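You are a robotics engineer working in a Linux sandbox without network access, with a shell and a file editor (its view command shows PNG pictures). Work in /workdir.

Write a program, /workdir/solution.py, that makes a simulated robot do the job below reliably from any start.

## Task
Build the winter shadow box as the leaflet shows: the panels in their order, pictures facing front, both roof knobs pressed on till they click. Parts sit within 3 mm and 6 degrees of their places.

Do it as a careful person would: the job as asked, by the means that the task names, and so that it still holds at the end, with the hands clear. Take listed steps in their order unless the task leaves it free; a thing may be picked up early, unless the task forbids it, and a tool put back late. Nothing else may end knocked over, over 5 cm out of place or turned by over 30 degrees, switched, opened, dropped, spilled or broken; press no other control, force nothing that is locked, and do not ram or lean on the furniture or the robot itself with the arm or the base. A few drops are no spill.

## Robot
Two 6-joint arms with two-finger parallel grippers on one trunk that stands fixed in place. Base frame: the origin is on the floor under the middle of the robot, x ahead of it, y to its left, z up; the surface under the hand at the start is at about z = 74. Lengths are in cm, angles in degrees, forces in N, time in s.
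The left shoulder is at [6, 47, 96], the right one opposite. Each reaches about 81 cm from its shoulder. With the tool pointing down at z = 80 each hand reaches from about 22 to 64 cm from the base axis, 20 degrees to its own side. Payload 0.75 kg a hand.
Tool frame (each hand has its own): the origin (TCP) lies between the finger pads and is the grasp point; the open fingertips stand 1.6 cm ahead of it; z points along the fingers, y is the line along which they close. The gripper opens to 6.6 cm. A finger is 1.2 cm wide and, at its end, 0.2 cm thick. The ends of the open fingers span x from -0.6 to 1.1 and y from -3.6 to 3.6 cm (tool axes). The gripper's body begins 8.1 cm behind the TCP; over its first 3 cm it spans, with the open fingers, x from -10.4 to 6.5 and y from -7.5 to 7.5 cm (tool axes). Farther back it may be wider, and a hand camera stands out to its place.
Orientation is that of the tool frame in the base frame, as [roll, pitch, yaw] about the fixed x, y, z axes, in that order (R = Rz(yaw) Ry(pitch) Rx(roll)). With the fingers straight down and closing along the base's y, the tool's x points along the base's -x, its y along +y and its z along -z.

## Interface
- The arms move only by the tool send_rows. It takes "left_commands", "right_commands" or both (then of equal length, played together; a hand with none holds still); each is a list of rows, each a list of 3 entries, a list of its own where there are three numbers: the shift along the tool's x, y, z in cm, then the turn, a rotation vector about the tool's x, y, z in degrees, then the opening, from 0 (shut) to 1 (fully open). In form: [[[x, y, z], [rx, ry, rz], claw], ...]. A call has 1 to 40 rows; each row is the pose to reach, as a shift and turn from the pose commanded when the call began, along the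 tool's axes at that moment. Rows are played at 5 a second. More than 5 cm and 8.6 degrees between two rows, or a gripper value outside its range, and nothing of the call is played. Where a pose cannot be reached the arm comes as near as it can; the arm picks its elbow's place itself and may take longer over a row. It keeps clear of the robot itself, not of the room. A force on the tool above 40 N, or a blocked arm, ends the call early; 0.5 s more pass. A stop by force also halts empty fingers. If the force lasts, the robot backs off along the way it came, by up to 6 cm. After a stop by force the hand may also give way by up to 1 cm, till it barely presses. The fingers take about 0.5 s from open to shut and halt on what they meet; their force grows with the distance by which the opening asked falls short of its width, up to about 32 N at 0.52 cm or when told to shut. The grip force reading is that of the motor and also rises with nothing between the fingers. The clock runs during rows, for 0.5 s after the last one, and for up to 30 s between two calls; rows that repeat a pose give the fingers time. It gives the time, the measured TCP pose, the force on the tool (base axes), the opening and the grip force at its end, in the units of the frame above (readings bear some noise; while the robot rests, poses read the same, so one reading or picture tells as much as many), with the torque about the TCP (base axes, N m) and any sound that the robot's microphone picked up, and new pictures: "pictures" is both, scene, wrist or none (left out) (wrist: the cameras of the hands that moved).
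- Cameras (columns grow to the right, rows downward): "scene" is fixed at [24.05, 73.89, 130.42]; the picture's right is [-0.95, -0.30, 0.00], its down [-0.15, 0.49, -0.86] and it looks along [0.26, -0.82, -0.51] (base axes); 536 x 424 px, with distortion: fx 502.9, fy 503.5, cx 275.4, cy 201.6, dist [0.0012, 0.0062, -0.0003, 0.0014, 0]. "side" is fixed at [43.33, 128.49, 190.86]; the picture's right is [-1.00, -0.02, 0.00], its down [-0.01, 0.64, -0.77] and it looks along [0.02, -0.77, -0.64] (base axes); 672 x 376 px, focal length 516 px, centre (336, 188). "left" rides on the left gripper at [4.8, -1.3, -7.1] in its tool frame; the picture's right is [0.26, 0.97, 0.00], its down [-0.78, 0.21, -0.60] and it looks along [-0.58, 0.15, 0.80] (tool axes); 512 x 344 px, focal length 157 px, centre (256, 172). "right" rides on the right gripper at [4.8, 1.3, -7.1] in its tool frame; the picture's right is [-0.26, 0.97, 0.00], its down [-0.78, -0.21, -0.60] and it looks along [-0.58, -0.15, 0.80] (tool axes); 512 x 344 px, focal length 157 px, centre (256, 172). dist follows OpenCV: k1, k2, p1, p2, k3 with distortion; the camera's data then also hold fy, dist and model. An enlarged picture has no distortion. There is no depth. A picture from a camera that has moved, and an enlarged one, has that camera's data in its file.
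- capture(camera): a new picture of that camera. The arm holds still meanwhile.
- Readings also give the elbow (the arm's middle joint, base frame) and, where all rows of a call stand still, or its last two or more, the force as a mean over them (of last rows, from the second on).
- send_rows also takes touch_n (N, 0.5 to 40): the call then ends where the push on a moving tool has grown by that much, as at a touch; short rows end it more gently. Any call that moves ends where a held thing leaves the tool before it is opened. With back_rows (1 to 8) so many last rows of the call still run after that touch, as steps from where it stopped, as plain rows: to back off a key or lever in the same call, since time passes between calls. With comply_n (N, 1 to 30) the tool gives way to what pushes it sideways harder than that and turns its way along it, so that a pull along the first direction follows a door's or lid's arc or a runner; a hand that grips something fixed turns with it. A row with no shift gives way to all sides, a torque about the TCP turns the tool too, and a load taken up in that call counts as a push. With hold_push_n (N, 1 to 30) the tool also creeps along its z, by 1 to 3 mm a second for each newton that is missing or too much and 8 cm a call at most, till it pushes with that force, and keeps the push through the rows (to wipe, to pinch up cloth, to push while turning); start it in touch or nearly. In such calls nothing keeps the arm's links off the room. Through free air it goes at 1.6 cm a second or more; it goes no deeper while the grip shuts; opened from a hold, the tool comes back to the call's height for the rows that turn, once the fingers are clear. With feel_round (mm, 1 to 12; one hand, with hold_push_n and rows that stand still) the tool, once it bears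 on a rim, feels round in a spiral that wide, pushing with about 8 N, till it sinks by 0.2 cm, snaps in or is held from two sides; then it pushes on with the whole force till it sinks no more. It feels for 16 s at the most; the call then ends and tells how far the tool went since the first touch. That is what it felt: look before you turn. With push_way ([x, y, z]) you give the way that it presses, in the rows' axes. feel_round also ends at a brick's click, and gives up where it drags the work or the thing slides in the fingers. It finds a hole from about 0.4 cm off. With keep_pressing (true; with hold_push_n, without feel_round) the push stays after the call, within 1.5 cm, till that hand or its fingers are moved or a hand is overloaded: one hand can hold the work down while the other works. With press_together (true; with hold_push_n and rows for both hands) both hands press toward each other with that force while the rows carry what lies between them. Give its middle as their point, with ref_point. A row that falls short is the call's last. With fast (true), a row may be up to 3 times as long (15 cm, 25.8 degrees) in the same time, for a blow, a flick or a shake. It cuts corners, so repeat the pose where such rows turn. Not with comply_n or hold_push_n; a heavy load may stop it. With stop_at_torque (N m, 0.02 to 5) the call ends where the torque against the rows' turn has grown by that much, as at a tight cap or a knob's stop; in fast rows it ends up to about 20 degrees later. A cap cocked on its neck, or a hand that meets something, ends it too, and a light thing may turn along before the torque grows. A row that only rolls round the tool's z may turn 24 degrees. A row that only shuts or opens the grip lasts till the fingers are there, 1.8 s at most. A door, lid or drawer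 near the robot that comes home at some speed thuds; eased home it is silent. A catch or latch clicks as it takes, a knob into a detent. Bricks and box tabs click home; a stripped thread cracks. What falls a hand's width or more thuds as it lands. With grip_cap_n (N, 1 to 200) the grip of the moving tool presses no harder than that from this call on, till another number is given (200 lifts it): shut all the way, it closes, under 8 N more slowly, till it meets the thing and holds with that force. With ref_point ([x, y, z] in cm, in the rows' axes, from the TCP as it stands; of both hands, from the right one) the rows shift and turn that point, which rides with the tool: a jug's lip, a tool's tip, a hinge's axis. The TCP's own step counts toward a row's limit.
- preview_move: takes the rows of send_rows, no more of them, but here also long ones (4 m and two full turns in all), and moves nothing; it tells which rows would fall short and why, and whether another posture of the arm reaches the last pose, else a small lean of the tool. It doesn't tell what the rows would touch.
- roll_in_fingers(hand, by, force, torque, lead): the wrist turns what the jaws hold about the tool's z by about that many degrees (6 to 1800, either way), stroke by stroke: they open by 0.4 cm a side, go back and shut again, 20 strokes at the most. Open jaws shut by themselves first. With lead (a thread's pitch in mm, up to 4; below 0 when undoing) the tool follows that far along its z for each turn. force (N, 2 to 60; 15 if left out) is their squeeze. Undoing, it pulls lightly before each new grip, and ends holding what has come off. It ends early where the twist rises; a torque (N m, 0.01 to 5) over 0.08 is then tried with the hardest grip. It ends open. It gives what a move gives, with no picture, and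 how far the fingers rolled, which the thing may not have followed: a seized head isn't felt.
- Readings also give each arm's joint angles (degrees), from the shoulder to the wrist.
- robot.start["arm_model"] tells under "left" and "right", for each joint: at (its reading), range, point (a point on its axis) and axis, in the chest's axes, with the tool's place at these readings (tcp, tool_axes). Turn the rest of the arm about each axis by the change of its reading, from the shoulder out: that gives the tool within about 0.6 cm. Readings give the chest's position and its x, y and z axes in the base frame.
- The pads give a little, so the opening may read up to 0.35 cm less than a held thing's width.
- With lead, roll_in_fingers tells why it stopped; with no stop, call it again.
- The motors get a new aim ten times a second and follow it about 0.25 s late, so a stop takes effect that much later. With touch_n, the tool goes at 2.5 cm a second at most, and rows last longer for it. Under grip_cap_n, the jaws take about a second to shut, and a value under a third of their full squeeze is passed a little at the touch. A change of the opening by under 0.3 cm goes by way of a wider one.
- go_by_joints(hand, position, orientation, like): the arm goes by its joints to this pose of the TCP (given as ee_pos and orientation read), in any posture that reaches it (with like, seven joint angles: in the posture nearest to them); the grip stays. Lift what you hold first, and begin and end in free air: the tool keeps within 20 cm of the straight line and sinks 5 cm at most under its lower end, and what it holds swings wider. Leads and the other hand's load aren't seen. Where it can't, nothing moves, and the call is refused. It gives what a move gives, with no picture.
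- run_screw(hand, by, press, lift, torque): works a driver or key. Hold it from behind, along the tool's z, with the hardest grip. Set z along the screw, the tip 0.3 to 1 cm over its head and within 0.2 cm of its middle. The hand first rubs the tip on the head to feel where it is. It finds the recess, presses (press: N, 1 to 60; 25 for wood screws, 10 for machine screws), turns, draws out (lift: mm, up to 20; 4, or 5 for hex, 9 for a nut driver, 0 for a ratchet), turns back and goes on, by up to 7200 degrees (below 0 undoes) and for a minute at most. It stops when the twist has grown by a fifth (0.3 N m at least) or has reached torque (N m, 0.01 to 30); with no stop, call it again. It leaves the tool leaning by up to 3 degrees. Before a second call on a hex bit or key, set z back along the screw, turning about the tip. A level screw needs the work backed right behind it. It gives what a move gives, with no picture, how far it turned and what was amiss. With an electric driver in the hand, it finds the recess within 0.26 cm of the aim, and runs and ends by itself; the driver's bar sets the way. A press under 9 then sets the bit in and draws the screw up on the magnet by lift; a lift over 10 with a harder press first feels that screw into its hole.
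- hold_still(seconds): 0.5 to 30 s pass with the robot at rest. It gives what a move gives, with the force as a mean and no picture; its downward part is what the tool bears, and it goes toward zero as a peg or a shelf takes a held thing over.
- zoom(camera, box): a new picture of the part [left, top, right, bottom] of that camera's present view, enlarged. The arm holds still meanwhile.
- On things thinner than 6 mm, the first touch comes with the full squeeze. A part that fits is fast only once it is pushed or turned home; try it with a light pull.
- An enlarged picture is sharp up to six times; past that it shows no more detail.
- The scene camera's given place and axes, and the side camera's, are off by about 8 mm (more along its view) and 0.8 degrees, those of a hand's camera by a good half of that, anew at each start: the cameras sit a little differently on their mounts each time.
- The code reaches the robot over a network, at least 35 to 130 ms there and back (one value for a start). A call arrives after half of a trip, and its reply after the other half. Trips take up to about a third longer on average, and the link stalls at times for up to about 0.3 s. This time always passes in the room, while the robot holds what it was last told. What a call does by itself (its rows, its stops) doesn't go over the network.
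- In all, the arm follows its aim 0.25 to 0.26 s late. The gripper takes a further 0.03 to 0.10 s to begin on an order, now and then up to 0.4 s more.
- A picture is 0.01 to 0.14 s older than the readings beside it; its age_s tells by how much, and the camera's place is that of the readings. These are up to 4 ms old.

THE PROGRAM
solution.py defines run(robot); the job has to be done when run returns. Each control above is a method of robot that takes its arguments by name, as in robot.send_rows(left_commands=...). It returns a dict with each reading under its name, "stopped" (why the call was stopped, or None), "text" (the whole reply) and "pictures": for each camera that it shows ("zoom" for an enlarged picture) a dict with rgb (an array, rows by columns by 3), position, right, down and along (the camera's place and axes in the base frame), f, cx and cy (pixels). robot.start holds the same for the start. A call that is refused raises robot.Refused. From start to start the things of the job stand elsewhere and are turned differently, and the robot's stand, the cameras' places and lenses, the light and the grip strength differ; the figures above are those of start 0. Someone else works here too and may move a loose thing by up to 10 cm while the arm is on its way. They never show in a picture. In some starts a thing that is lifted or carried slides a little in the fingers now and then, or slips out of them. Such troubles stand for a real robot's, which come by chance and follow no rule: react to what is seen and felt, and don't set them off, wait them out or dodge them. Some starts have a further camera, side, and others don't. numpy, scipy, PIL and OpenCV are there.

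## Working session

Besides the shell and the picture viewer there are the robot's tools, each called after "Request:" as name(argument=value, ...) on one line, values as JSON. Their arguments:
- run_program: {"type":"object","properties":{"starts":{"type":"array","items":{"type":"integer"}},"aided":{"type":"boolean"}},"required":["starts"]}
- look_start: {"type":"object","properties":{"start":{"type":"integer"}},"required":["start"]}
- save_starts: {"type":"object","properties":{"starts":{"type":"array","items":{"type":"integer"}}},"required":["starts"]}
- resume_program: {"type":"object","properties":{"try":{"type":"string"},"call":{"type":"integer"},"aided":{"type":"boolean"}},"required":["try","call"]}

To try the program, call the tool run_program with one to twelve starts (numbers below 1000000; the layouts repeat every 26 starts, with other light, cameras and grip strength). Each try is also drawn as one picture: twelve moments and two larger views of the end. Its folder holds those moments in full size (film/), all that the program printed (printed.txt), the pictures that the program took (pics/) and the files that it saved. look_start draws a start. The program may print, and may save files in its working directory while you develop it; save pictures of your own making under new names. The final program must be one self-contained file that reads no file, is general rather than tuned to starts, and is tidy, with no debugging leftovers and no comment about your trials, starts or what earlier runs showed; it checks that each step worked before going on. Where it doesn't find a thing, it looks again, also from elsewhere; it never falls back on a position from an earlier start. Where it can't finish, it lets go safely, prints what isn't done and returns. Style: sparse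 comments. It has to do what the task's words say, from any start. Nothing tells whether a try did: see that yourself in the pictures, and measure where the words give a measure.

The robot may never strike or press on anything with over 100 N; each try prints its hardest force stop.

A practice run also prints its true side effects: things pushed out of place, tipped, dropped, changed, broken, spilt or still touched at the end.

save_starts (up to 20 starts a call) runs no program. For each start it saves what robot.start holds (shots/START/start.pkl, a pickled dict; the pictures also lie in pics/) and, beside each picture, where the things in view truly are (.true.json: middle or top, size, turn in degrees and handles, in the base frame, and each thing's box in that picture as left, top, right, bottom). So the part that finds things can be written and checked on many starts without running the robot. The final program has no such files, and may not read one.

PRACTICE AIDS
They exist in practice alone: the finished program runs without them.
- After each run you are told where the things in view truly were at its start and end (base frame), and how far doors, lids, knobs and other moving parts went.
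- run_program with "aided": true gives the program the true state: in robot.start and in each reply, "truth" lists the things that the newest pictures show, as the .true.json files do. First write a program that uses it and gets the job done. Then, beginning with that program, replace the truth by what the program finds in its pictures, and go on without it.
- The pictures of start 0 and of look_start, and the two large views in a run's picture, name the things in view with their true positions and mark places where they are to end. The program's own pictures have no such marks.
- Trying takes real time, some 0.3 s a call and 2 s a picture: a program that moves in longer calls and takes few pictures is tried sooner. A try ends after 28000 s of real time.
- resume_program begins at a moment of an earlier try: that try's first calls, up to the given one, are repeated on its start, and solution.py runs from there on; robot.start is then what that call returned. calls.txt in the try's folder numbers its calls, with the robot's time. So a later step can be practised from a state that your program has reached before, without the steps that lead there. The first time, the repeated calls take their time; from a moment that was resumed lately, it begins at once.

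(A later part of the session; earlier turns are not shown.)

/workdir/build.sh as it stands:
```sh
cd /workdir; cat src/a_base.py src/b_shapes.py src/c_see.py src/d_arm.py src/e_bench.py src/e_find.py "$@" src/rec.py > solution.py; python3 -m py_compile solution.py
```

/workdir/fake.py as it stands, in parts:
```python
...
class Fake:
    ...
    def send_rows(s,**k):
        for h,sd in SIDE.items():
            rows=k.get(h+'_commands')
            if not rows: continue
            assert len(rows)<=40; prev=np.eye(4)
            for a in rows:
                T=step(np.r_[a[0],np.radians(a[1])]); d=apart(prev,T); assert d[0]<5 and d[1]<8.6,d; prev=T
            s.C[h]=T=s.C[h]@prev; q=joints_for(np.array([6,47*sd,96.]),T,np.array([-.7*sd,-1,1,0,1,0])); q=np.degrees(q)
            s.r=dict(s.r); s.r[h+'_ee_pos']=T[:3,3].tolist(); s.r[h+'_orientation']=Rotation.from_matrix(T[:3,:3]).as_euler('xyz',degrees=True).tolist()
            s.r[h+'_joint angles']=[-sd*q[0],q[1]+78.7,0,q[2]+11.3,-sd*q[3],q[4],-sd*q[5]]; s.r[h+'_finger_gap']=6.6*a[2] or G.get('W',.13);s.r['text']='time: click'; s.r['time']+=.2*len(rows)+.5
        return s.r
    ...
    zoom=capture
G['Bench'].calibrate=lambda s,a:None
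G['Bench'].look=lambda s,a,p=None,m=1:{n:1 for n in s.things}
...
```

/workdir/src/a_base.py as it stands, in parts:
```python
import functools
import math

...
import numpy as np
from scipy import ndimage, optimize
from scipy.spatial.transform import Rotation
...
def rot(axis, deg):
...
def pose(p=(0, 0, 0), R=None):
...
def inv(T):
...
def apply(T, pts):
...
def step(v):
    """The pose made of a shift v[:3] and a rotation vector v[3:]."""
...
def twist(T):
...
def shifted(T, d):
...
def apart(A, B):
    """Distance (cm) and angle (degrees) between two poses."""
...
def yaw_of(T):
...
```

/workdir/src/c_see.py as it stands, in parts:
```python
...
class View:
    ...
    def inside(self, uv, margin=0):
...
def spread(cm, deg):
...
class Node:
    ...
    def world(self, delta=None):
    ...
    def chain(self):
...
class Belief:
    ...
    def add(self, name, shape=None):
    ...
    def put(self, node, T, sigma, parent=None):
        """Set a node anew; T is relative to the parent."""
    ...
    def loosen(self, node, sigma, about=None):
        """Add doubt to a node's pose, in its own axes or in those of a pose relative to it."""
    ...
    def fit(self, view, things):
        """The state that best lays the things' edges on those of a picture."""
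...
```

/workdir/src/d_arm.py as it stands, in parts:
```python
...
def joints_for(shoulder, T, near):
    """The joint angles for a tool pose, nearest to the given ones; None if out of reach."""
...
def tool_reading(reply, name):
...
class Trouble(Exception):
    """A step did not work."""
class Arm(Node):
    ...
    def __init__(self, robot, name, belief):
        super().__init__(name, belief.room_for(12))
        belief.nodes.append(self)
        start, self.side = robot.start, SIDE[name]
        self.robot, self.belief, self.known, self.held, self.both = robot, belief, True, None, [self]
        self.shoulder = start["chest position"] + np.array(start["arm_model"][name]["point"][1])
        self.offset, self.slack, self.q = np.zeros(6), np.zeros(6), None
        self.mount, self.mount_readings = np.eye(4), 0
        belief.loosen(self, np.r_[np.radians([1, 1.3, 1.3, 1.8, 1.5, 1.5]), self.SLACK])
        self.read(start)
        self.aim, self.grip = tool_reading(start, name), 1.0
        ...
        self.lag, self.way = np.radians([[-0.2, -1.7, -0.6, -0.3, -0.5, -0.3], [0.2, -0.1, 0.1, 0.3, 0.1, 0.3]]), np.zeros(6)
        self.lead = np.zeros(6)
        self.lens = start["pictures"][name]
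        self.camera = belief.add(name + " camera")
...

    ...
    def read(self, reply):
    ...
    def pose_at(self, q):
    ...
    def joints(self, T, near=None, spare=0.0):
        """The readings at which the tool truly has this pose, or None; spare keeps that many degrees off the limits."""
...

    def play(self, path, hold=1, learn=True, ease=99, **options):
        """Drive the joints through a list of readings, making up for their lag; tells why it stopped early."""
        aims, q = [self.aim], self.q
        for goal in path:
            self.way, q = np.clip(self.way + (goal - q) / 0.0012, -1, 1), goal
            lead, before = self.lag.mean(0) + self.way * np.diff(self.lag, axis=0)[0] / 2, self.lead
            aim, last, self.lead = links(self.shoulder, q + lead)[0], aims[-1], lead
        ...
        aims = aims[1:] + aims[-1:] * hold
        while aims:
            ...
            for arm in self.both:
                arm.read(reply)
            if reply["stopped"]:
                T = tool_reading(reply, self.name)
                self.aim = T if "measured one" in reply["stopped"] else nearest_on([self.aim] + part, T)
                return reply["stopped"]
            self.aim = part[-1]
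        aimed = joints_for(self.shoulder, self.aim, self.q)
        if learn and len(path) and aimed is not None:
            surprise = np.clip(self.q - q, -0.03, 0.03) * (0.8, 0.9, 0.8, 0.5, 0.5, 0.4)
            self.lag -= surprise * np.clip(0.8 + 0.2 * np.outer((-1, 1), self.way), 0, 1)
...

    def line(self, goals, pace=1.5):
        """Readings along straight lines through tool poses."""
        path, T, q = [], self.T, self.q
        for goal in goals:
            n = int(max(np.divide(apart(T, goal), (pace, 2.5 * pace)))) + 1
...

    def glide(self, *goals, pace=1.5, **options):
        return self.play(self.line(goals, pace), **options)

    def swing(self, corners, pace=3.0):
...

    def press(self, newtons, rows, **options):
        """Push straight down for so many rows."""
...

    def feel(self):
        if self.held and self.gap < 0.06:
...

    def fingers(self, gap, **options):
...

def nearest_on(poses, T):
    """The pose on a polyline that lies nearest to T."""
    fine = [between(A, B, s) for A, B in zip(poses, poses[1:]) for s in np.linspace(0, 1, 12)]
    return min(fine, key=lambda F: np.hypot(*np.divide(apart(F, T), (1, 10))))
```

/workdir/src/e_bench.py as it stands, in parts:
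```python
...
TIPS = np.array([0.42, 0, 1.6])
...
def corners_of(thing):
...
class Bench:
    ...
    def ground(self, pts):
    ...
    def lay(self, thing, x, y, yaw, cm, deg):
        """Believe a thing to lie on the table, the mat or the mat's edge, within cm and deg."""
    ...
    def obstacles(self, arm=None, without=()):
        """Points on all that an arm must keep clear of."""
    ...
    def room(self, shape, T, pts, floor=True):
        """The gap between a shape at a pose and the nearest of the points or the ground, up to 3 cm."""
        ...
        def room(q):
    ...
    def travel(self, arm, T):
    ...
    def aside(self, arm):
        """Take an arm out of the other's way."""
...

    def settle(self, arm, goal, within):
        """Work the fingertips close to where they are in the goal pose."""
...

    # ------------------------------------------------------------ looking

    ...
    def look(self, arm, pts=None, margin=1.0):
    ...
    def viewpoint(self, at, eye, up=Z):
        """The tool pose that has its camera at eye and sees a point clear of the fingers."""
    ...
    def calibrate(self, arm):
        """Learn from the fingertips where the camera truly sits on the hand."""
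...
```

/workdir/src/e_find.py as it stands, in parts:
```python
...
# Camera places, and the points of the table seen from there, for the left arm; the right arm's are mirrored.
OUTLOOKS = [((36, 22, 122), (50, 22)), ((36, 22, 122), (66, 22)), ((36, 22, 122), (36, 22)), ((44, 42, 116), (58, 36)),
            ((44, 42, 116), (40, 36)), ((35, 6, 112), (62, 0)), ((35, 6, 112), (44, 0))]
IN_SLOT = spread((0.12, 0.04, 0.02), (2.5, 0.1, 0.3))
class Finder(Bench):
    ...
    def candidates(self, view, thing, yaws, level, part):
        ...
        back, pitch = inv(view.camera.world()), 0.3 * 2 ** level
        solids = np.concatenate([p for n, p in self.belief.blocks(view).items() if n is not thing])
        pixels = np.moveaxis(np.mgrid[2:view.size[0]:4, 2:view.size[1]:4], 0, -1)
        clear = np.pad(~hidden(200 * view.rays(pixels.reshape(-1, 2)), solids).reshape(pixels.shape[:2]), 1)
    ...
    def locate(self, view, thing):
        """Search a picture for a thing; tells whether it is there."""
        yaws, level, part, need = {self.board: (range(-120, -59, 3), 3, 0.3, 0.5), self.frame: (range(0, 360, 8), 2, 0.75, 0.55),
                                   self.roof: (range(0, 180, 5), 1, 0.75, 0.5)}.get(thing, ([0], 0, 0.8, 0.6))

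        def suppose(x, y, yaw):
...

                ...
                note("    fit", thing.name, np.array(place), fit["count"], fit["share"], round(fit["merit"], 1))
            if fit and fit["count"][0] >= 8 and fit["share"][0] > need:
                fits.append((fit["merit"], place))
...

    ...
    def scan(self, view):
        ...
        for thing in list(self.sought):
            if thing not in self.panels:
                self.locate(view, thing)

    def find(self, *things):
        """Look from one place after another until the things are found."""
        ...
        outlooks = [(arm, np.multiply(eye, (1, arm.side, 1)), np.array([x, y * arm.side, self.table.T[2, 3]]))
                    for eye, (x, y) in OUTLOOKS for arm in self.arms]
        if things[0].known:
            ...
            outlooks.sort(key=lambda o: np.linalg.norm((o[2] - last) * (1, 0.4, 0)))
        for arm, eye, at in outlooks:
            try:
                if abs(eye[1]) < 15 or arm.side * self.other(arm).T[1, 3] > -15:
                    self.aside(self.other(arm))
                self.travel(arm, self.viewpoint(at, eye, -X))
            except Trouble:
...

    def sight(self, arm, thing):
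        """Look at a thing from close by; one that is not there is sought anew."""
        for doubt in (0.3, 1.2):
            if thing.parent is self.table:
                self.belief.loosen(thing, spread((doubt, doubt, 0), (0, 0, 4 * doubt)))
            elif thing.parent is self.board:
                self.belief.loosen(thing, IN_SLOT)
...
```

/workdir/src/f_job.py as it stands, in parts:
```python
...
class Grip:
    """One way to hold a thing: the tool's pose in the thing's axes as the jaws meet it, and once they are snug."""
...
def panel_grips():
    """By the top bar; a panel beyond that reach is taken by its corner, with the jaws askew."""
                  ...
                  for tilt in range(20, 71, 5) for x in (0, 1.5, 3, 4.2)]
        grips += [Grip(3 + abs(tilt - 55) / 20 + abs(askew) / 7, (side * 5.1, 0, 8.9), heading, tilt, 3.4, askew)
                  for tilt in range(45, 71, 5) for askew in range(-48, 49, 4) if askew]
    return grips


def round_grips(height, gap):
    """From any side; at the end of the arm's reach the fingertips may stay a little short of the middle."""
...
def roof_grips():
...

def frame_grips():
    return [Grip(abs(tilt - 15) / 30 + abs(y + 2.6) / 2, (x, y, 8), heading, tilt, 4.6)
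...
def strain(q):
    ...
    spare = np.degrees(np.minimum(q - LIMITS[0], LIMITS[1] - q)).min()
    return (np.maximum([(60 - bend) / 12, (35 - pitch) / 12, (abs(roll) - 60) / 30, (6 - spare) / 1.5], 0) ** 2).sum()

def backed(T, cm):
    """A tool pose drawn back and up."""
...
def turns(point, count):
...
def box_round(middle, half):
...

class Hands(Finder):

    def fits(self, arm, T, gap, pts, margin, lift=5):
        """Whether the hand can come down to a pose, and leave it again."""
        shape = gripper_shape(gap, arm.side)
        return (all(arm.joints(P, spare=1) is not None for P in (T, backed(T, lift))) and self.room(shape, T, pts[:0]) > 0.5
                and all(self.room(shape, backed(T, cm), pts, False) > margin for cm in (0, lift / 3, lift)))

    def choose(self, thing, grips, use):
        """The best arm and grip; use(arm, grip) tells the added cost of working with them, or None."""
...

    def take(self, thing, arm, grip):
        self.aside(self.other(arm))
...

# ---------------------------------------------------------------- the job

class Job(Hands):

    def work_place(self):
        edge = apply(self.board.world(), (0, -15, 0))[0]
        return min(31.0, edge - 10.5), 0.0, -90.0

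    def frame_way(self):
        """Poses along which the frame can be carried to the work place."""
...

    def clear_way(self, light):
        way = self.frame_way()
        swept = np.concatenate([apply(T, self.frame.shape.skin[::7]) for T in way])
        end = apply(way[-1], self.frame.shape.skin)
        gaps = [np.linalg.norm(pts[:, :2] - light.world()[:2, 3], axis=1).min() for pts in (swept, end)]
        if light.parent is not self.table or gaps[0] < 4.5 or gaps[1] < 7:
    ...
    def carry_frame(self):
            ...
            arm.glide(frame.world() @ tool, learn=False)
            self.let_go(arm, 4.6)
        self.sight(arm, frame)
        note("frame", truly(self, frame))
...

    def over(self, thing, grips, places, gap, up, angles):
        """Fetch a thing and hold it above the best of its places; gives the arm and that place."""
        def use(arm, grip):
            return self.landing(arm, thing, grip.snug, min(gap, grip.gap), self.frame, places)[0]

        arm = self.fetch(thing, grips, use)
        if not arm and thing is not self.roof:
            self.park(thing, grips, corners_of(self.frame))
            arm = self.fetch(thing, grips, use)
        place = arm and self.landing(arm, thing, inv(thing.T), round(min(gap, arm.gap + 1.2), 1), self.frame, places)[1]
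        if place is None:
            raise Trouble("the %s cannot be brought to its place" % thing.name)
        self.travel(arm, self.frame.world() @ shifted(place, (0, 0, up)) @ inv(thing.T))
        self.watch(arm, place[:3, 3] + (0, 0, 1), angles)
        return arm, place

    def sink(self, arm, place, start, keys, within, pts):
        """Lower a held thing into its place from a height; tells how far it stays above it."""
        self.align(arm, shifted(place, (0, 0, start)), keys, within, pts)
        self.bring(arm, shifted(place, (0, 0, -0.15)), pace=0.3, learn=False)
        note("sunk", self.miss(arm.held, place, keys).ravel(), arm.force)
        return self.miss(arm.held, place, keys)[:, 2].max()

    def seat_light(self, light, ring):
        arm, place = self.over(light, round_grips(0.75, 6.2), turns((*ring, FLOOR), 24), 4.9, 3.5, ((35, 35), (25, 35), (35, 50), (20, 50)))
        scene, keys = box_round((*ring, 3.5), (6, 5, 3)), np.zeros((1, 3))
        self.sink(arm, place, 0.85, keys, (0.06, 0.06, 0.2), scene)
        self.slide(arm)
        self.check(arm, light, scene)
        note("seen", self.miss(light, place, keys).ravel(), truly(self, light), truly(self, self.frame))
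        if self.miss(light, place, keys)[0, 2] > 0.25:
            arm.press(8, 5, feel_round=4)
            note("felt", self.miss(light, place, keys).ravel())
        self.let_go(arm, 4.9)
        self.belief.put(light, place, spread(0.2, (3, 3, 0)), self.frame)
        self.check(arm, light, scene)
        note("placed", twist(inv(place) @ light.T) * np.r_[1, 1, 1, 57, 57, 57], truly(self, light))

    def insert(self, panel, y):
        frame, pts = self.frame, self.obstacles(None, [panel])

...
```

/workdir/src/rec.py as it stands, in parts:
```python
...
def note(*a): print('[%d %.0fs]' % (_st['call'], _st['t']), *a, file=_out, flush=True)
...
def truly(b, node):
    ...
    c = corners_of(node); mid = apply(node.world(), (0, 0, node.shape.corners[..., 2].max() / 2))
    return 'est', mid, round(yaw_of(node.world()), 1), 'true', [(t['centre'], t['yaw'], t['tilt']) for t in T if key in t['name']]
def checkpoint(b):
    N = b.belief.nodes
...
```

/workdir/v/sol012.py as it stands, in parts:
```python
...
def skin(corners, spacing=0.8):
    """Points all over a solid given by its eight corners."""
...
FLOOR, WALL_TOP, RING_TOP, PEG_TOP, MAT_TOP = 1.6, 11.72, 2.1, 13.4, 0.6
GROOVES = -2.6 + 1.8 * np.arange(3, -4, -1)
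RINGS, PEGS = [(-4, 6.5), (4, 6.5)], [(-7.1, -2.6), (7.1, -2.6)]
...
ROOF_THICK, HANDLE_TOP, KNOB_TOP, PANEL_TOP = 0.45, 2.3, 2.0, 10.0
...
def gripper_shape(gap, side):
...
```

View /workdir/v/m.png

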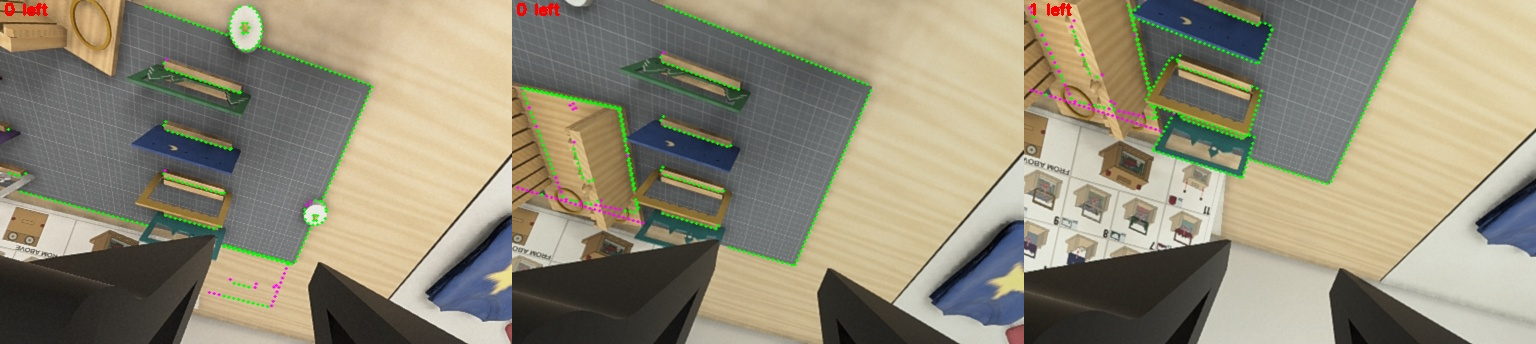

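```bash
cd /workdir && python3 - <<'E'
p='src/e_find.py'; s=open(p).read()
s=s.replace('''OUTLOOKS = [((36, 22, 122), (50, 22)), ((36, 22, 122), (66, 22)), ((36, 22, 122), (36, 22)), ((44, 42, 116), (58, 36)),
            ((44, 42, 116), (40, 36)), ((35, 6, 112), (62, 0)), ((35, 6, 112), (44, 0))]''','''OUTLOOKS = [((36, 22, 122), (50, 22)), ((36, 18, 121), (54, 0)), ((36, 22, 122), (36, 12)), ((36, 22, 122), (66, 22)),
            ((44, 42, 116), (58, 38)), ((44, 42, 116), (38, 38)), ((35, 6, 112), (62, 0)), ((35, 6, 112), (40, 0))]''')
s=s.replace("if n is not thing])\n        pixels","if thing not in n.chain()])\n        pixels")
s=s.replace('''        yaws, level, part, need = {self.board: (range(-120, -59, 3), 3, 0.3, 0.5), self.frame: (range(0, 360, 8), 2, 0.75, 0.55),
                                   self.roof: (range(0, 180, 5), 1, 0.75, 0.5)}.get(thing, ([0], 0, 0.8, 0.6))
''','''        yaws, level, part, need, merit = {self.board: (range(-120, -59, 3), 3, 0.3, 0.55, 80), self.frame: (range(0, 360, 8), 2, 0.75, 0.65, 80),
                                          self.roof: (range(0, 180, 5), 1, 0.75, 0.68, 20)}.get(thing, ([0], 0, 0.8, 0.62, 2.5))
''')
s=s.replace('''if fit and fit["count"][0] >= 8 and fit["share"][0] > need:''','''if fit and fit["merit"] > merit and fit["share"][0] > need:''')
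s=s.replace('''            if thing not in self.panels:
                self.locate(view, thing)''','''            if thing not in self.panels and (thing is not self.roof or self.frame not in self.sought):
                self.locate(view, thing)''')
s=s.replace('''for eye, (x, y) in OUTLOOKS for arm in self.arms]''','''for eye, (x, y) in OUTLOOKS for arm in self.arms if not arm.held]''')
s=s.replace('''        for arm, eye, at in outlooks:
            try:
                if abs(eye[1]) < 15 or arm.side * self.other(arm).T[1, 3] > -15:
                    self.aside(self.other(arm))
''','''        for arm, eye, at in outlooks + outlooks[:6]:
            try:
                if abs(eye[1]) < 15 or arm.side * self.other(arm).T[1, 3] > -15:
                    self.aside(self.other(arm))
                arm.grip = 1.0
''')
s=s.replace('''    def sight(self, arm, thing):''','''    def survey(self):
        """Find everything, then look again from lower down to learn how the arms truly stand."""
        for arm in self.arms:
            self.calibrate(arm)
        try:
            self.find(*self.things)
        except Trouble:
            if {self.board, self.frame, *self.panels} & set(self.sought):
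                raise
        for arm in self.arms:
            self.aside(self.other(arm))
            y = self.board.T[1, 3]
            for at, eye, up in (((52, y + 14 * arm.side, 77), (34, 26 * arm.side, 108), -X), ((52, y + 8 * arm.side, 77), (40, 30 * arm.side, 106), Z)):
                self.travel(arm, self.viewpoint(at, eye, up))
                self.look(arm)

    def sight(self, arm, thing):''')
s=s.replace('''        if thing.parent is self.table:
            self.sought.append(thing)
''','''        if thing not in self.panels:
            self.sought.append(thing)
''')
open(p,'w').write(s)

p='src/d_arm.py'; s=open(p).read()
s=s.replace('''        self.lead = np.zeros(6)
''','''        self.lead, self.goal, self.heard = np.zeros(6), self.q, ""
''')
s=s.replace('''    def play(self, path, hold=1, learn=True, ease=99, **options):
        """Drive the joints through a list of readings, making up for their lag; tells why it stopped early."""
        aims, q = [self.aim], self.q
        for goal in path:
            self.way, q = np.clip(self.way + (goal - q) / 0.0012, -1, 1), goal
''','''    def play(self, path, hold=1, learn=True, ease=99, onward=False, **options):
        """Drive the joints through a list of readings, making up for their lag; tells why it stopped early."""
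        aims, q = [self.aim], self.goal if onward else self.q
        for goal in path:
            self.way = np.clip(self.way + (goal - q) / 0.0012, -1, 1)
            self.goal = q = goal
''')
s=s.replace('''                arm.read(reply)
            if reply["stopped"]:
                T = tool_reading(reply, self.name)
                self.aim = T if "measured one" in reply["stopped"] else nearest_on([self.aim] + part, T)
                return reply["stopped"]
''','''                arm.read(reply)
            self.heard += " %s" % reply.get("heard", "")
            if reply["stopped"]:
                self.aim, self.goal = tool_reading(reply, self.name), self.q
                return reply["stopped"]
''')
s=s.replace('''        aimed = joints_for(self.shoulder, self.aim, self.q)
        if learn and len(path) and aimed is not None:
''','''        if learn and len(path):
''')
s=s.replace('''    def line(self, goals, pace=1.5):
        """Readings along straight lines through tool poses."""
        path, T, q = [], self.T, self.q
''','''    def line(self, goals, pace, q):
        """Readings along straight lines from q through tool poses."""
        path, T = [], self.pose_at(q)
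''')
s=s.replace('''        return self.play(self.line(goals, pace), **options)
''','''        return self.play(self.line(goals, pace, self.q), **options)

    def sneak(self, T):
        """Come to a pose from just above it, each joint slowly and from one side, so that friction leaves it as expected."""
        high, q = (self.line([P], 99, self.q)[-1] for P in (shifted(T, Z), T))
        d = np.where(q > high, 1, -1) * np.maximum(np.abs(q - high), math.radians(0.35))
        self.glide(self.pose_at(q - d), pace=1, hold=0, learn=False)
        return self.play([q - d * s for s in np.linspace(1, 0, 7)[1:]], ease=0.3)

    def go_on(self, *goals, pace=0.25):
        """Go on from the last goal without correcting for where the arm has got to, as into a touch."""
        return self.play(self.line(goals, pace, self.goal), learn=False, onward=True)

    def descend(self, cm, pace=0.25):
        return self.go_on(shifted(self.pose_at(self.goal), -cm * Z), pace=pace)

    def relax(self):
        """Stop pushing."""
        self.play([self.q], learn=False)
''')
a=s.index('    def press(self, newtons'); b=s.index('    def feel(self)')
s=s[:a]+s[b:]
s=s[:s.index('\n\ndef nearest_on')]
open(p,'w').write(s)

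p='src/e_bench.py'; s=open(p).read()
a=s.index('    def settle('); b=s.index('    # ------------------------------------------------------------ looking')
s=s[:a]+s[b:]
open(p,'w').write(s)

p='src/f_job.py'; s=open(p).read()
s=s.replace('''Grip(3 + abs(tilt - 55) / 20 + abs(askew) / 7, (side * 5.1, 0, 8.9), heading, tilt, 3.4, askew)
                  for tilt in range(45, 71, 5) for askew in range(-48, 49, 4) if askew]''','''Grip(2 + abs(tilt - 55) / 20 + (askew / 15) ** 2, (side * 5.3, 0, 8.1), heading, tilt, 3.4, askew)
                  for tilt in range(45, 71, 5) for askew in range(-48, 49, 4)]''')
s=s.replace("(60 - bend) / 12","(52 - bend) / 12")
s=s.replace('''def frame_grips():''','''def tamp_grips(height, headings):
    return [Grip(abs(tilt) / 10, (0, 0, height), heading, tilt, 0) for heading in headings for tilt in range(-32, 33, 8)]


def frame_grips():''')
a=s.index('    def take(self'); b=s.index('# ---------------------------------------------------------------- the job')
s=s[:a]+'''    def reach(self, thing, arm, grip):
        """Bring the fingers to a grip on a thing, looking at it on the way."""
        self.aside(self.other(arm))
        arm.grip, was = grip.gap / 6.6, thing.world()
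        self.travel(arm, backed(was @ grip.tool, 8 if thing is self.frame else 5.5))
        self.sight(arm, thing)
        if not self.fits(arm, thing.world() @ grip.tool, grip.gap, self.obstacles(arm, [thing]), 0.2):
            raise Trouble("the %s cannot be gripped as planned" % thing.name)
        if apart(was, thing.world())[0] > 1.5:
            arm.glide(backed(thing.world() @ grip.tool, 5.5))
        arm.glide(backed(thing.world() @ grip.tool, 2.4), pace=1)
        self.sight(arm, thing)
        goal = thing.world() @ grip.tool
        arm.glide(backed(goal, 1), pace=0.8)
        for _ in range(4):
            arm.glide(goal, pace=0.25, ease=0.4)
            off = np.linalg.norm(apply(arm.T, TIPS) - apply(goal, TIPS))
            if off < 0.17:
                break
        note("reach", thing.name, apply(arm.T, TIPS) - apply(goal, TIPS))
        if off > 0.6:
            raise Trouble("the fingers do not get round the %s" % thing.name)

    def take(self, thing, arm, grip):
        self.reach(thing, arm, grip)
        held = inv(grip.snug) @ grip.tool @ inv(arm.T) @ thing.world()
        held[1, 3] = inv(grip.snug)[1, 3]
        arm.fingers(0)
        note("gap", arm.gap, arm.force, arm.reply[arm.name + "_gripper_force"])
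        if arm.gap < 0.06:
            arm.fingers(grip.gap)
            raise Trouble("the fingers have missed the %s" % thing.name)
        self.rests[thing] = [(thing.parent, thing.T)]
        self.belief.put(thing, held, spread(0.15, 1.5), arm)
        arm.held = thing

    def rise(self, arm, spare):
        """Lift what an arm holds straight up until it is that far above all that is round it."""
        thing, start, pts = arm.held, arm.T, self.obstacles(arm, self.arms)
        own = apply(thing.world(), thing.shape.skin)
        near = spatial.cKDTree(own[:, :2]).query(pts[:, :2])[0] < 0.7
        up = max(pts[near, 2].max(initial=0), self.ground(own).max() + 1) + spare - own[:, 2].min()
        for extra in np.arange(0, 4, 0.7):
            if arm.T[2, 3] > start[2, 3] + up - 0.4:
                return
            arm.glide(shifted(start, (0, 0, up + extra)), pace=0.4, learn=False)
            note("rise", round(up, 1), arm.T[:3, 3] - start[:3, 3], arm.force, arm.gap)
            arm.feel()
        raise Trouble("the %s does not come up" % thing.name)

    def fetch(self, thing, grips, use):
        """Have a thing in a hand, clear of where it stood; gives the arm, or None if no grip will do."""
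        for arm in self.arms:
            if arm.held is thing:
                return arm
        if thing in self.sought:
            self.find(thing)
        choice = self.choose(thing, grips, use)
        if not choice:
            return None
        arm, grip = choice
        self.take(thing, arm, grip)
        self.rise(arm, 3.8 if grip.askew else 1.6)
        if grip.askew:
            self.slide(arm, 0.5 + abs(grip.askew) / 22)
            self.look(arm, corners_of(thing), 2)
            self.slide(arm, 1.5)
            note("snug", arm.gap, twist(grip.snug @ thing.T) * np.r_[1, 1, 1, 57, 57, 57])
        return arm

    def let_go(self, arm, gap):
        arm.relax()
        arm.fingers(gap)
        arm.held = None
        self.withdraw(arm)

    def withdraw(self, arm):
        ways = [backed(arm.T, cm) for cm in (2, 4, 6)]
        arm.glide(*itertools.takewhile(lambda T: arm.joints(T, arm.q) is not None, ways), pace=1, learn=False)

    def set_down(self, arm, place):
        """Put what an arm holds on the table."""
        thing = arm.held
        self.travel(arm, self.table.T @ shifted(place, (0, 0, 4)) @ inv(thing.T))
        self.slide(arm)
        self.look(arm, corners_of(thing), 2)
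        goal = self.table.T @ place @ inv(thing.T)
        arm.glide(shifted(goal, (0, 0, 1)), pace=1)
        arm.go_on(shifted(goal, (0, 0, -0.3)))
        arm.feel()
        self.lay(thing, *thing.world()[:2, 3], yaw_of(thing.world()), 0.5, 3)
        self.let_go(arm, min(6.6, arm.gap + 2))

    def free_spot(self, arm, thing, keep_off):
        pts, size = np.concatenate([self.obstacles(None, [thing]), keep_off])[:, :2], np.ptp(thing.shape.skin[:, 0])
        spots = [np.array([x, y * arm.side]) for x in (31, 28, 34) if x + size / 2 < 39 or x == 28 for y in (24, 28, 32, 20, 36, 40, 44)]
        return turns((*max(spots, key=lambda p: min(7 + size / 2, np.linalg.norm(pts - p, axis=1).min())), 0), 24)

    def park(self, thing, grips, keep_off):
        """Move a thing to a free spot within easy reach."""
        def landing(arm, tool, gap):
            return self.landing(arm, thing, tool, gap, self.table, self.free_spot(arm, thing, keep_off))

        arm = self.fetch(thing, grips, lambda arm, grip: landing(arm, grip.snug, grip.gap)[0])
        place = arm and landing(arm, inv(thing.T), round(min(6.6, arm.gap + 2), 1))[1]
        if place is None:
            raise Trouble("the %s cannot be reached" % thing.name)
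        self.set_down(arm, place)
        self.sight(arm, thing)

    def tamp(self, thing, grips, cm):
        """Press a thing down with shut fingers, by at most cm or till it clicks; tells whether it did click."""
        choice = self.choose(thing, grips, lambda arm, grip: 0)
        if not choice:
            raise Trouble("the %s cannot be pressed down" % thing.name)
        self.reach(thing, *choice)
        arm = choice[0]
        clicked = self.press(arm, cm)
        arm.relax()
        self.withdraw(arm)
        self.belief.loosen(thing, spread((0.05, 0.02, 0.7), 1))
        return clicked

    def press(self, arm, cm):
        arm.heard = ""
        for _ in range(math.ceil(cm / 0.6)):
            stopped = arm.descend(0.6)
            note("press", arm.T[:3, 3], arm.force, arm.heard)
            if "snap" in arm.heard or "click" in arm.heard:
                return True
            if stopped:
                break
        return False

    # ------------------------------------------------------------ working at the frame

    def watch(self, arm, at, angles):
        """Bring the other hand's camera to where it sees a point of the frame."""
        watcher, at = self.other(arm), apply(self.frame.world(), at)
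        pts, shape = self.obstacles(watcher), gripper_shape(6.6, watcher.side)
        for (turn, rise), far in ((a, f) for a in angles + ((0, 35), (0, 55)) for f in (25, 29, 34)):
            way = rot(Z, -watcher.side * turn) @ rot(X, watcher.side * rise) @ (watcher.side * Y)
            T = self.viewpoint(at, at + far * way)
            q = watcher.joints(T, spare=3)
            if q is not None and q[2] > 0.7 and self.room(shape, T, pts) > 2.6:
                watcher.grip = 1.0
                note("watch", turn, rise, far)
                if apart(watcher.T, T)[0] > 2:
                    self.travel(watcher, T)
                return
        raise Trouble("no place to watch from")

    def slide(self, arm, much=1.0):
        """Allow that a held thing has slid in the fingers."""
        self.belief.loosen(arm.held, much * spread((0.35, 0.03, 0.35), (0.4, 3, 0.4)), inv(arm.held.T) @ pose(TIPS))

    def check(self, arm, thing, pts):
        """Look at a thing at the frame with the other hand's camera and with the arm's own."""
        for doubt in (0.1, 0.6, 1.8):
            self.belief.loosen(self.frame, spread((doubt, doubt, 0), (0, 0, 3 * doubt)))
            if arm.held:
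                self.slide(arm, 0.9 + doubt)
            elif doubt > 0.1:
                self.belief.loosen(thing, spread(doubt / 2, 3 * doubt))
            other, own = (self.look(a, apply(self.frame.world(), pts), 1 + doubt) for a in (self.other(arm), arm))
            if self.frame in other and (thing in other or doubt > 1 and thing in own):
                return
        if self.frame not in other:
            self.sought.append(self.frame)
        elif not arm.held:
            self.sought.append(thing)
        raise Trouble("the %s is not to be seen at the frame" % thing.name)

    def miss(self, thing, place, keys):
        return apply(inv(self.frame.world()) @ thing.world(), keys) - apply(place, keys)

    def holding(self, arm, place):
        """The tool pose that has the held thing at a place in the frame's axes."""
        return self.frame.world() @ place @ inv(arm.held.T)

    def align(self, arm, place, keys, within):
        """Hold a thing at a place, its key points within that much; tells whether it was seen from near enough to go on."""
        before = self.miss(arm.held, place, keys)
        near = (np.abs(before) < (0.8, 0.8, 1.2)).all()
        if before[:, 2].min() < -0.2:
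            arm.glide(shifted(arm.T, (0, 0, 1 - before[:, 2].min())), pace=0.5, learn=False)
        for move in range(5 if near else 1):
            arm.sneak(self.holding(arm, place))
            arm.feel()
            if (np.abs(self.miss(arm.held, place, keys)) < np.multiply(within, 1 + move / 4)).all():
                break
        note("align", move, before.ravel(), '->', self.miss(arm.held, place, keys).ravel())
        return near

    def sink(self, arm, place, meet, keys, within, pts):
        """Lower a held thing until it is in the ring or on the pegs that it meets at a height above its place."""
        for _ in range(8):
            self.check(arm, arm.held, pts)
            miss = self.miss(arm.held, place, keys)
            note("sink", miss.ravel(), truly(self, arm.held), truly(self, self.frame))
            if miss[:, 2].max() < meet - 0.28 and np.abs(miss[:, :2]).max() < 0.35:
                return miss[:, 2].max()
            if self.align(arm, shifted(place, (0, 0, meet + 0.3)), keys, (within, within, 0.15)):
                arm.descend(1.05)
                note("sunk", self.miss(arm.held, place, keys).ravel(), arm.force)
                arm.feel()
        raise Trouble("the %s does not go down into its place" % arm.held.name)


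'''+s[b:]
s=s.replace('''class Hands(Finder):

''','''class Hands(Finder):

    def __init__(self, robot):
        super().__init__(robot)
        self.rests = {}

''')
s=s.replace('''    def clear_way(self, light):
        way = self.frame_way()
''','''    def clear_way(self, light):
        if not light.known:
            return
        way = self.frame_way()
''')
s=s.replace('''            self.let_go(arm, 4.6)
        self.sight(arm, frame)''','''            self.let_go(arm, 4.6)
        self.sight(arm, frame)''')
a=s.index('    def over(self')
s=s[:a]+'''    def over(self, thing, grips, places, gap, up, angles):
        """Fetch a thing and hold it above the best of its places; gives the arm and that place."""
        def use(arm, grip):
            return self.landing(arm, thing, grip.snug, min(gap, grip.gap), self.frame, places)[0]

        for parked in (False, True):
            arm = self.fetch(thing, grips, use)
            place = arm and self.landing(arm, thing, inv(thing.T), round(min(gap, arm.gap + 1.2), 1), self.frame, places)[1]
            if place is not None:
                break
            if parked:
                raise Trouble("the %s cannot be brought to its place" % thing.name)
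            self.park(thing, grips, corners_of(self.frame))
        self.rests[thing].append((self.frame, place))
        self.travel(arm, self.holding(arm, shifted(place, (0, 0, up))))
        self.watch(arm, place[:3, 3] + (0, 0, 1), angles)
        return arm, place

    def leave(self, arm, place, sigma, gap, pts):
        """Let go of a thing at its place and look at it."""
        thing = arm.held
        self.let_go(arm, gap)
        self.belief.put(thing, place, sigma, self.frame)
        self.check(arm, thing, pts)
        note("placed", thing.name, twist(inv(place) @ thing.T) * np.r_[1, 1, 1, 57, 57, 57], truly(self, thing), truly(self, self.frame))

    def sits(self, thing, point, cm, deg):
        """Whether a thing was last seen upright at a point of the frame."""
        return (thing.parent is self.frame and thing not in self.sought and (np.abs(thing.T[:3, 3] - point) < cm).all()
                and thing.T[2, 2] > math.cos(math.radians(deg)))

    def seat_light(self, light, ring):
        point, scene = (*ring, FLOOR), box_round((*ring, 3.5), (6, 5, 3))
        if not self.sits(light, point, 0.2, 4.5):
            arm, place = self.over(light, round_grips(0.75, 6.2), turns(point, 24), 4.9, 3.5, ((35, 35), (25, 35), (35, 50), (20, 50)))
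            self.sink(arm, place, RING_TOP - FLOOR, np.zeros((1, 3)), 0.06, scene)
            self.leave(arm, place, spread(0.2, (3, 3, 0)), 4.9, scene)
        if not self.sits(light, point, 0.2, 4.5):
            raise Trouble("the tea light does not sit in its ring")

    def enter(self, arm, y):
        """Start a held panel in a groove. One corner enters first and leans on its wall, which brings the other inside."""
        panel, side = arm.held, -np.sign(arm.held.T[2, 0])
        feet, scene = np.array([(side * 6.4, 0, 0), (-side * 6.4, 0, 0), (0, 0, 10)]), box_round((0, y, 16.5), (7.7, 3, 8.5))

        def corner(x, depth, tilt):
            return pose((side * x, y, WALL_TOP - depth), rot(Y, side * tilt)) @ pose((-side * 6.4, 0, 0))

        self.travel(arm, self.holding(arm, corner(6.2, -4, 5)))
        self.watch(arm, (0, y, 16), ((40, 30), (40, 42), (-40, 30), (-40, 42), (25, 35), (-25, 35), (25, 50)))
        self.belief.loosen(panel, spread(0.1, 1))
        for _ in range(8):
            self.check(arm, panel, scene)
            miss = self.miss(panel, pose((0, y, WALL_TOP)), feet)[:2]
            note("feet", miss.ravel(), apply(inv(panel.T), TIPS), truly(self, panel))
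            if miss[:, 2].max() < -1.0 and np.abs(miss[:, :2]).max() < 0.5:
                return
            if self.align(arm, corner(6.2, -0.55, 5), feet, [(0.12, 0.12, 0.2)] * 2 + [(0.3, 0.3, 0.3)]):
                for places in ([corner(6.2, 0.75, 5)], [corner(6.58, 0.8, 5), corner(6.52, 1.6, 4), corner(6.4, 2.4, 1.5)]):
                    arm.go_on(*(self.holding(arm, place) for place in places), pace=0.3)
                    arm.feel()
                    note("enter", self.miss(panel, places[-1], feet).ravel(), arm.force)
                    if self.miss(panel, places[-1], feet)[0, 2] > 0.5:
                        break
        raise Trouble("the %s does not enter its groove" % panel.name)

    def insert(self, panel, y):
        frame, pts = self.frame, self.obstacles(None, [panel])
        scene = box_round((0, y, 9), (7.7, 5, 4.5))

        def at(height):
            return pose((0, y, height))

        def lowest(arm, tool):
            """How low the hand can take the panel."""
            shape, poses = gripper_shape(1.1, arm.side), ((h, frame.world() @ at(h) @ tool) for h in np.arange(FLOOR + 0.2, 9, 0.3))
            return next((h for h, T in poses if arm.joints(T, spare=2) is not None and self.room(shape, T, pts) > 0.4), None)

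        def use(arm, grip):
            qs = [arm.joints(frame.world() @ at(h) @ grip.snug, spare=7) for h in (FLOOR + 3, PEG_TOP + 2)]
            h = None if any(q is None for q in qs) else lowest(arm, grip.snug)
            return h and (h - FLOOR) / 2 + max(map(strain, qs))

        if panel.parent is not frame:
            arm = self.fetch(panel, panel_grips(), use)
            if not arm:
                raise Trouble("the %s cannot be reached" % panel.name)
            self.rests[panel].append((frame, at(FLOOR)))
            self.enter(arm, y)
            pts = self.obstacles(None, [panel])
            h = lowest(arm, inv(panel.T))
            if h:
                arm.go_on(*(self.holding(arm, at(z)) for z in (max(h, WALL_TOP - 3.2), h)), pace=0.7)
                note("down", h, self.miss(panel, at(h), np.zeros((1, 3))).ravel(), arm.force)
            self.leave(arm, at(FLOOR), spread((0.05, 0.02, 0.9), (0.1, 0.3, 0.1)), 1.1, scene)
        if not self.sits(panel, (0, y, FLOOR), 0.3, 3):
            self.tamp(panel, tamp_grips(PANEL_TOP + 0.6, (90, 270)), panel.T[2, 3] - FLOOR + 1)
            self.check(max(self.arms, key=lambda arm: -apart(arm.T, panel.world())[0]), panel, scene)
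        if not self.sits(panel, (0, y, FLOOR), 0.3, 3):
            raise Trouble("the %s is not down in its groove" % panel.name)

    def lay_roof(self):
        roof, point = self.roof, (0, PEGS[0][1], WALL_TOP)
        scene, keys = box_round(point, (8, 7, 4)), np.array([(x, 0, 0) for x, _ in PEGS])
        if not self.sits(roof, point, 0.25, 2):
            arm, place = self.over(roof, roof_grips(), turns(point, 2), 6.6, 4.5, ((35, 40), (-35, 40), (20, 50), (-20, 50)))
            arm.descend(self.sink(arm, place, PEG_TOP - WALL_TOP, keys, 0.08, scene) + 0.2)
            self.leave(arm, place, spread((0.1, 0.1, 0.4), (2, 2, 0.5)), min(6.6, arm.gap + 2), scene)
        if not self.sits(roof, point, 0.25, 2):
            raise Trouble("the roof does not lie on the walls")

    def press_knob(self, knob, peg):
        point, scene = (*peg, WALL_TOP + ROOF_THICK), box_round((*peg, 12.5), (5, 5, 3))
        if not self.sits(knob, point, (0.4, 0.4, 1.1), 25):
            arm, place = self.over(knob, round_grips(0.6, 4.2), turns(point, 24), 3.5, 4, ((35, 25), (-35, 25), (20, 35), (-20, 35)))
            arm.heard = ""
            left = self.sink(arm, place, PEG_TOP - point[2], np.zeros((1, 3)), 0.05, scene)
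            if "snap" in arm.heard and "pop" not in arm.heard or self.press(arm, left + 2):
                self.clicked.add(knob)
            arm.heard = ""
            self.leave(arm, place, spread((0.1, 0.1, 0.3), (2, 2, 0)), 3.5, scene)
            if "pop" in arm.heard:
                self.clicked.discard(knob)
        if knob not in self.clicked and self.tamp(knob, tamp_grips(KNOB_TOP + 0.6, range(0, 360, 30)), 5.5):
            self.clicked.add(knob)
            self.check(max(self.arms, key=lambda arm: -apart(arm.T, knob.world())[0]), knob, scene)
        if knob not in self.clicked or not self.sits(knob, point, 0.4, 10):
            raise Trouble("the knob has not clicked on")

    # ------------------------------------------------------------ when a step fails

    def trace(self, arm, thing):
        """See whether a thing that has left the fingers is where it came from or where it was to go."""
        lost = thing.world()
        self.let_go(arm, 3)
        for parent, T in self.rests[thing]:
            if np.linalg.norm((parent.world() @ T - lost)[:2, 3]) < 2.5:
                self.belief.put(thing, T, spread(0.15, 2), parent)
                if self.look(arm, corners_of(thing), 2).get(thing, 0) > 0.55:
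                    return
        self.lay(thing, *lost[:2, 3], yaw_of(lost), 1, 5)
        self.sought.append(thing)

    def recover(self):
        for arm in self.arms:
            if arm.held and arm.gap < 0.06:
                self.trace(arm, arm.held)
            elif arm.held:
                self.rise(arm, 2)
            elif self.room(arm.shape, arm.T, self.obstacles(arm)) < 2:
                self.withdraw(arm)
        if self.frame in self.sought:
            self.find(self.frame)

    def persist(self, step, *args):
        for attempt in range(5):
            try:
                if attempt:
                    self.recover()
                return step(*args)
            except Trouble as trouble:
                note("TROUBLE", trouble)
                if attempt == 4:
                    raise

    def steps(self):
        yield "finding the parts", self.survey
        for light in self.lights:
            yield "room for the frame", self.clear_way, light
        yield "the frame's place", self.place_frame
        for i, (light, ring) in enumerate(zip(self.lights, RINGS)):
            yield "tea light %d" % (i + 1), self.seat_light, light, ring
        for panel, y in zip(self.panels, GROOVES):
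            yield panel.name, self.insert, panel, y
        yield "roof", self.lay_roof
        for i, (knob, peg) in enumerate(zip(self.knobs, PEGS)):
            yield "knob %d" % (i + 1), self.press_knob, knob, peg

    def finish(self):
        """Put down whatever is still held and take the hands away."""
        with contextlib.suppress(Trouble, self.robot.Refused):
            self.recover()
        for arm in self.arms:
            with contextlib.suppress(Trouble, self.robot.Refused):
                if arm.held:
                    self.park(arm.held, [], np.zeros((1, 3)))
            with contextlib.suppress(Trouble, self.robot.Refused):
                if arm.held:
                    self.let_go(arm, 6.6)
                self.aside(arm)


def run(robot):
    job = Job(robot)
    steps = list(job.steps())
    try:
        while steps:
            checkpoint(job)
            job.persist(*steps[0][1:])
            steps.pop(0)
        print("The shadow box is built.")
    except (Trouble, robot.Refused) as trouble:
        print("Stopped: %s. Not done: %s." % (trouble, ", ".join(dict.fromkeys(step[0] for step in steps))))
    finally:
        job.finish()
'''
s=s.replace('''class Job(Hands):

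''','''class Job(Hands):

    def __init__(self, robot):
        super().__init__(robot)
        self.clicked = set()

''')
open(p,'w').write(s)
p='src/a_base.py'; s=open(p).read()
s=s.replace("import functools\n","import contextlib\nimport functools\nimport itertools\n").replace("ndimage, optimize","ndimage, optimize, spatial")
open(p,'w').write(s)

p='src/rec.py'; s=open(p).read()
a=s.index('def checkpoint')
s=s[:a]+'''def _enc(v, N):
    if isinstance(v, Node): return ('node', N.index(v))
    if isinstance(v, dict): return {_enc(k, N): _enc(x, N) for k, x in v.items()}
    return type(v)(_enc(x, N) for x in v) if isinstance(v, (list, set, tuple)) else v
def _dec(v, N):
    if isinstance(v, tuple) and len(v) == 2 and isinstance(v[0], str) and v[0] == 'node': return N[v[1]]
    if isinstance(v, dict): return {_dec(k, N): _dec(x, N) for k, x in v.items()}
    return type(v)(_dec(x, N) for x in v) if isinstance(v, (list, set, tuple)) else v
def checkpoint(b):
    N = b.belief.nodes
    def plain(n): return _enc({k: v for k, v in vars(n).items() if k not in ('robot', 'belief', 'shape', 'lens', 'reply')}, N)
    _pk.dump(([plain(n) for n in N], b.belief.P, plain(b)), open('ck%d.pkl' % _st['call'], 'wb')); note('CHECKPOINT')
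def restore(b, S, call):
    N = b.belief.nodes; _st['call'] = call
    for n, d in zip(N + [b], S[0] + [S[2]]): vars(n).update(_dec(d, N))
    b.belief.P = S[1]
    for a in b.arms: a.read({**b.robot.start, 'pictures': {}})
'''
s=s.replace("    return 'est', mid, round(yaw_of(node.world()), 1), 'true', [(t['centre'], t['yaw'], t['tilt']) for t in T if key in t['name']]",
"""    t = min((t for t in T if key in t['name']), key=lambda t: np.linalg.norm(mid - t['centre']), default=None)
    return ('|', mid.round(1), round(yaw_of(node.world()))) + (('T', t['centre'], t['yaw'], t['tilt']) if t else ())""")
open(p,'w').write(s)

s=open('fake.py').read()
a=s.index("G['Bench'].calibrate"); b=s.index("_take=")
s=s[:a]+'''exec(open('/workdir/src/x_truth.py').read(),G)
G['Finder'].survey=lambda s:G['from_truth'](s,start['truth'])
G['Bench'].look=lambda s,a,p=None,m=1:{n:1 for n in s.things}
'''+s[b:]
s=s.replace("s.r['text']='time: click'","s.r['heard']='snap' if G.get('W')==1.7 else ''")
open('fake.py','w').write(s)
E
sh build.sh src/f_job.py; cat dryall.sh; python3 fake.py 0 choose TROUBLE placed | cut -c1-130
```

```text
seq 0 25 | xargs -P2 -I{} sh -c 'python3 fake.py {} TROUBLE "carry" > /tmp/dry{}.out 2>&1; echo {} $(grep -v "^cpu" /tmp/dry{}.out | tail -6 | cut -c1-90) $(grep "^cpu" /tmp/dry{}.out) worst $(grep -o "choose [a-z ]* (.[a-z]*., np.float64([0-9.]*)" /tmp/dry{}/notes.txt | sed "s/.*(//; s/)//" | sort -n | tail -3)'
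The shadow box is built.
cpu 5 wall 5
[00s]chooseframe('right',(1.4),([6.8,-5.56,9.18]),([0.,0.5,-0.87]),0,([47.,-35.,60.,-30.,48.,-116.]))
[1834s]choosetealight('left',(2.1),([-0.19,0.,2.46]),([-0.14,0.,-0.99]),0,([-38.,-56.,113.,-8.,40.,148.]))
[3575s]placedtealight[0.0.0.0.0.0.]('|',([36.4,3.9,77.4]),-15)('|',([29.9,-0.1,80.6]),-90)
[3575s]choosetealight('left',(2.3),([-0.79,-0.29,2.31]),([0.26,0.09,-0.96]),0,([-21.,-43.,86.,18.,36.,125.]))
[55121s]placedtealight[0.0.0.0.0.0.]('|',([36.4,-4.1,77.4]),-120)('|',([29.9,-0.1,80.6]),-90)
[55121s]chooseskypanel('left',(0.1),([-2.76,0.,10.12]),([0.57,-0.,-0.82]),0,([-21.,-40.,69.,-41.,55.,-88.]))
[74162s]placedskypanel[0.0.0.0.0.0.]('|',([32.7,-0.1,80.6]),-90)('|',([29.9,-0.1,80.6]),-90)
[74162s]choosemountainpanel('right',(0.6),([2.76,-0.,10.12]),([-0.57,0.,-0.82]),0,([14.,-29.,48.,37.,67.,90.]))
[93201s]placedmountainpanel[0.0.0.0.0.0.]('|',([30.9,-0.1,80.6]),-90)('|',([29.9,-0.1,80.6]),-90)
[93201s]choosetowerpanel('left',(7.6),([-6.74,-0.31,8.81]),([0.72,0.26,-0.64]),20,([-11.,-22.,45.,-56.,52.,-91.]))
[112243s]placedtowerpanel[0.0.0.0.0.0.]('|',([29.1,-0.1,80.6]),-90)('|',([29.9,-0.1,80.6]),-90)
[112243s]choosecottagepanel('right',(0.6),([2.76,-0.,10.12]),([-0.57,0.,-0.82]),0,([16.,-42.,73.,42.,56.,83.]))
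[131282s]placedcottagepanel[0.0.0.0.0.0.]('|',([27.3,-0.1,80.6]),-90)('|',([29.9,-0.1,80.6]),-90)
[131282s]choosefirpanel('left',(0.7),([-2.66,0.,10.23]),([0.5,-0.,-0.87]),0,([-26.,-50.,86.,-38.,47.,-91.]))
[150322s]placedfirpanel[0.0.0.0.0.0.]('|',([25.5,-0.1,80.6]),-90)('|',([29.9,-0.1,80.6]),-90)
[150322s]choosesnowmanpanel('right',(7.6),([6.68,-0.28,8.93]),([-0.66,0.24,-0.71]),-20,([8.,-24.,45.,49.,56.,94.]))
[169363s]placedsnowmanpanel[0.0.0.0.0.0.]('|',([23.7,-0.1,80.6]),-90)('|',([29.9,-0.1,80.6]),-90)
[169363s]choosearchpanel('left',(1.9),([-2.76,0.,10.12]),([0.57,-0.,-0.82]),0,([-18.,-26.,42.,-36.,66.,-95.]))
[188403s]placedarchpanel[0.0.0.0.0.0.]('|',([21.9,-0.1,80.6]),-90)('|',([29.9,-0.1,80.6]),-90)
[188403s]chooseroof('right',(0.8),([-0.69,0.,2.51]),([0.17,-0.,-0.98]),0,([4.,-42.,83.,13.,48.,92.]))
[206441s]placedroof[0.0.0.0.0.0.]('|',([27.3,-0.1,86.8]),90)('|',([29.9,-0.1,80.6]),-90)
[206441s]chooseknob('right',(2.2),([0.04,-0.,2.39]),([-0.28,0.,-0.96]),0,([22.,-37.,75.,6.,67.,-161.]))
[224483s]placedknob[0.0.0.0.0.0.]('|',([27.3,7.,87.1]),-105)('|',([29.9,-0.1,80.6]),-90)
[224483s]chooseknob('right',(0.0),([-0.42,0.,2.2]),([0.,0.,-1.]),0,([34.,-40.,80.,0.,51.,-146.]))
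[241520s]placedknob[0.0.0.0.0.0.]('|',([27.3,-7.2,87.1]),-120)('|',([29.9,-0.1,80.6]),-90)
```

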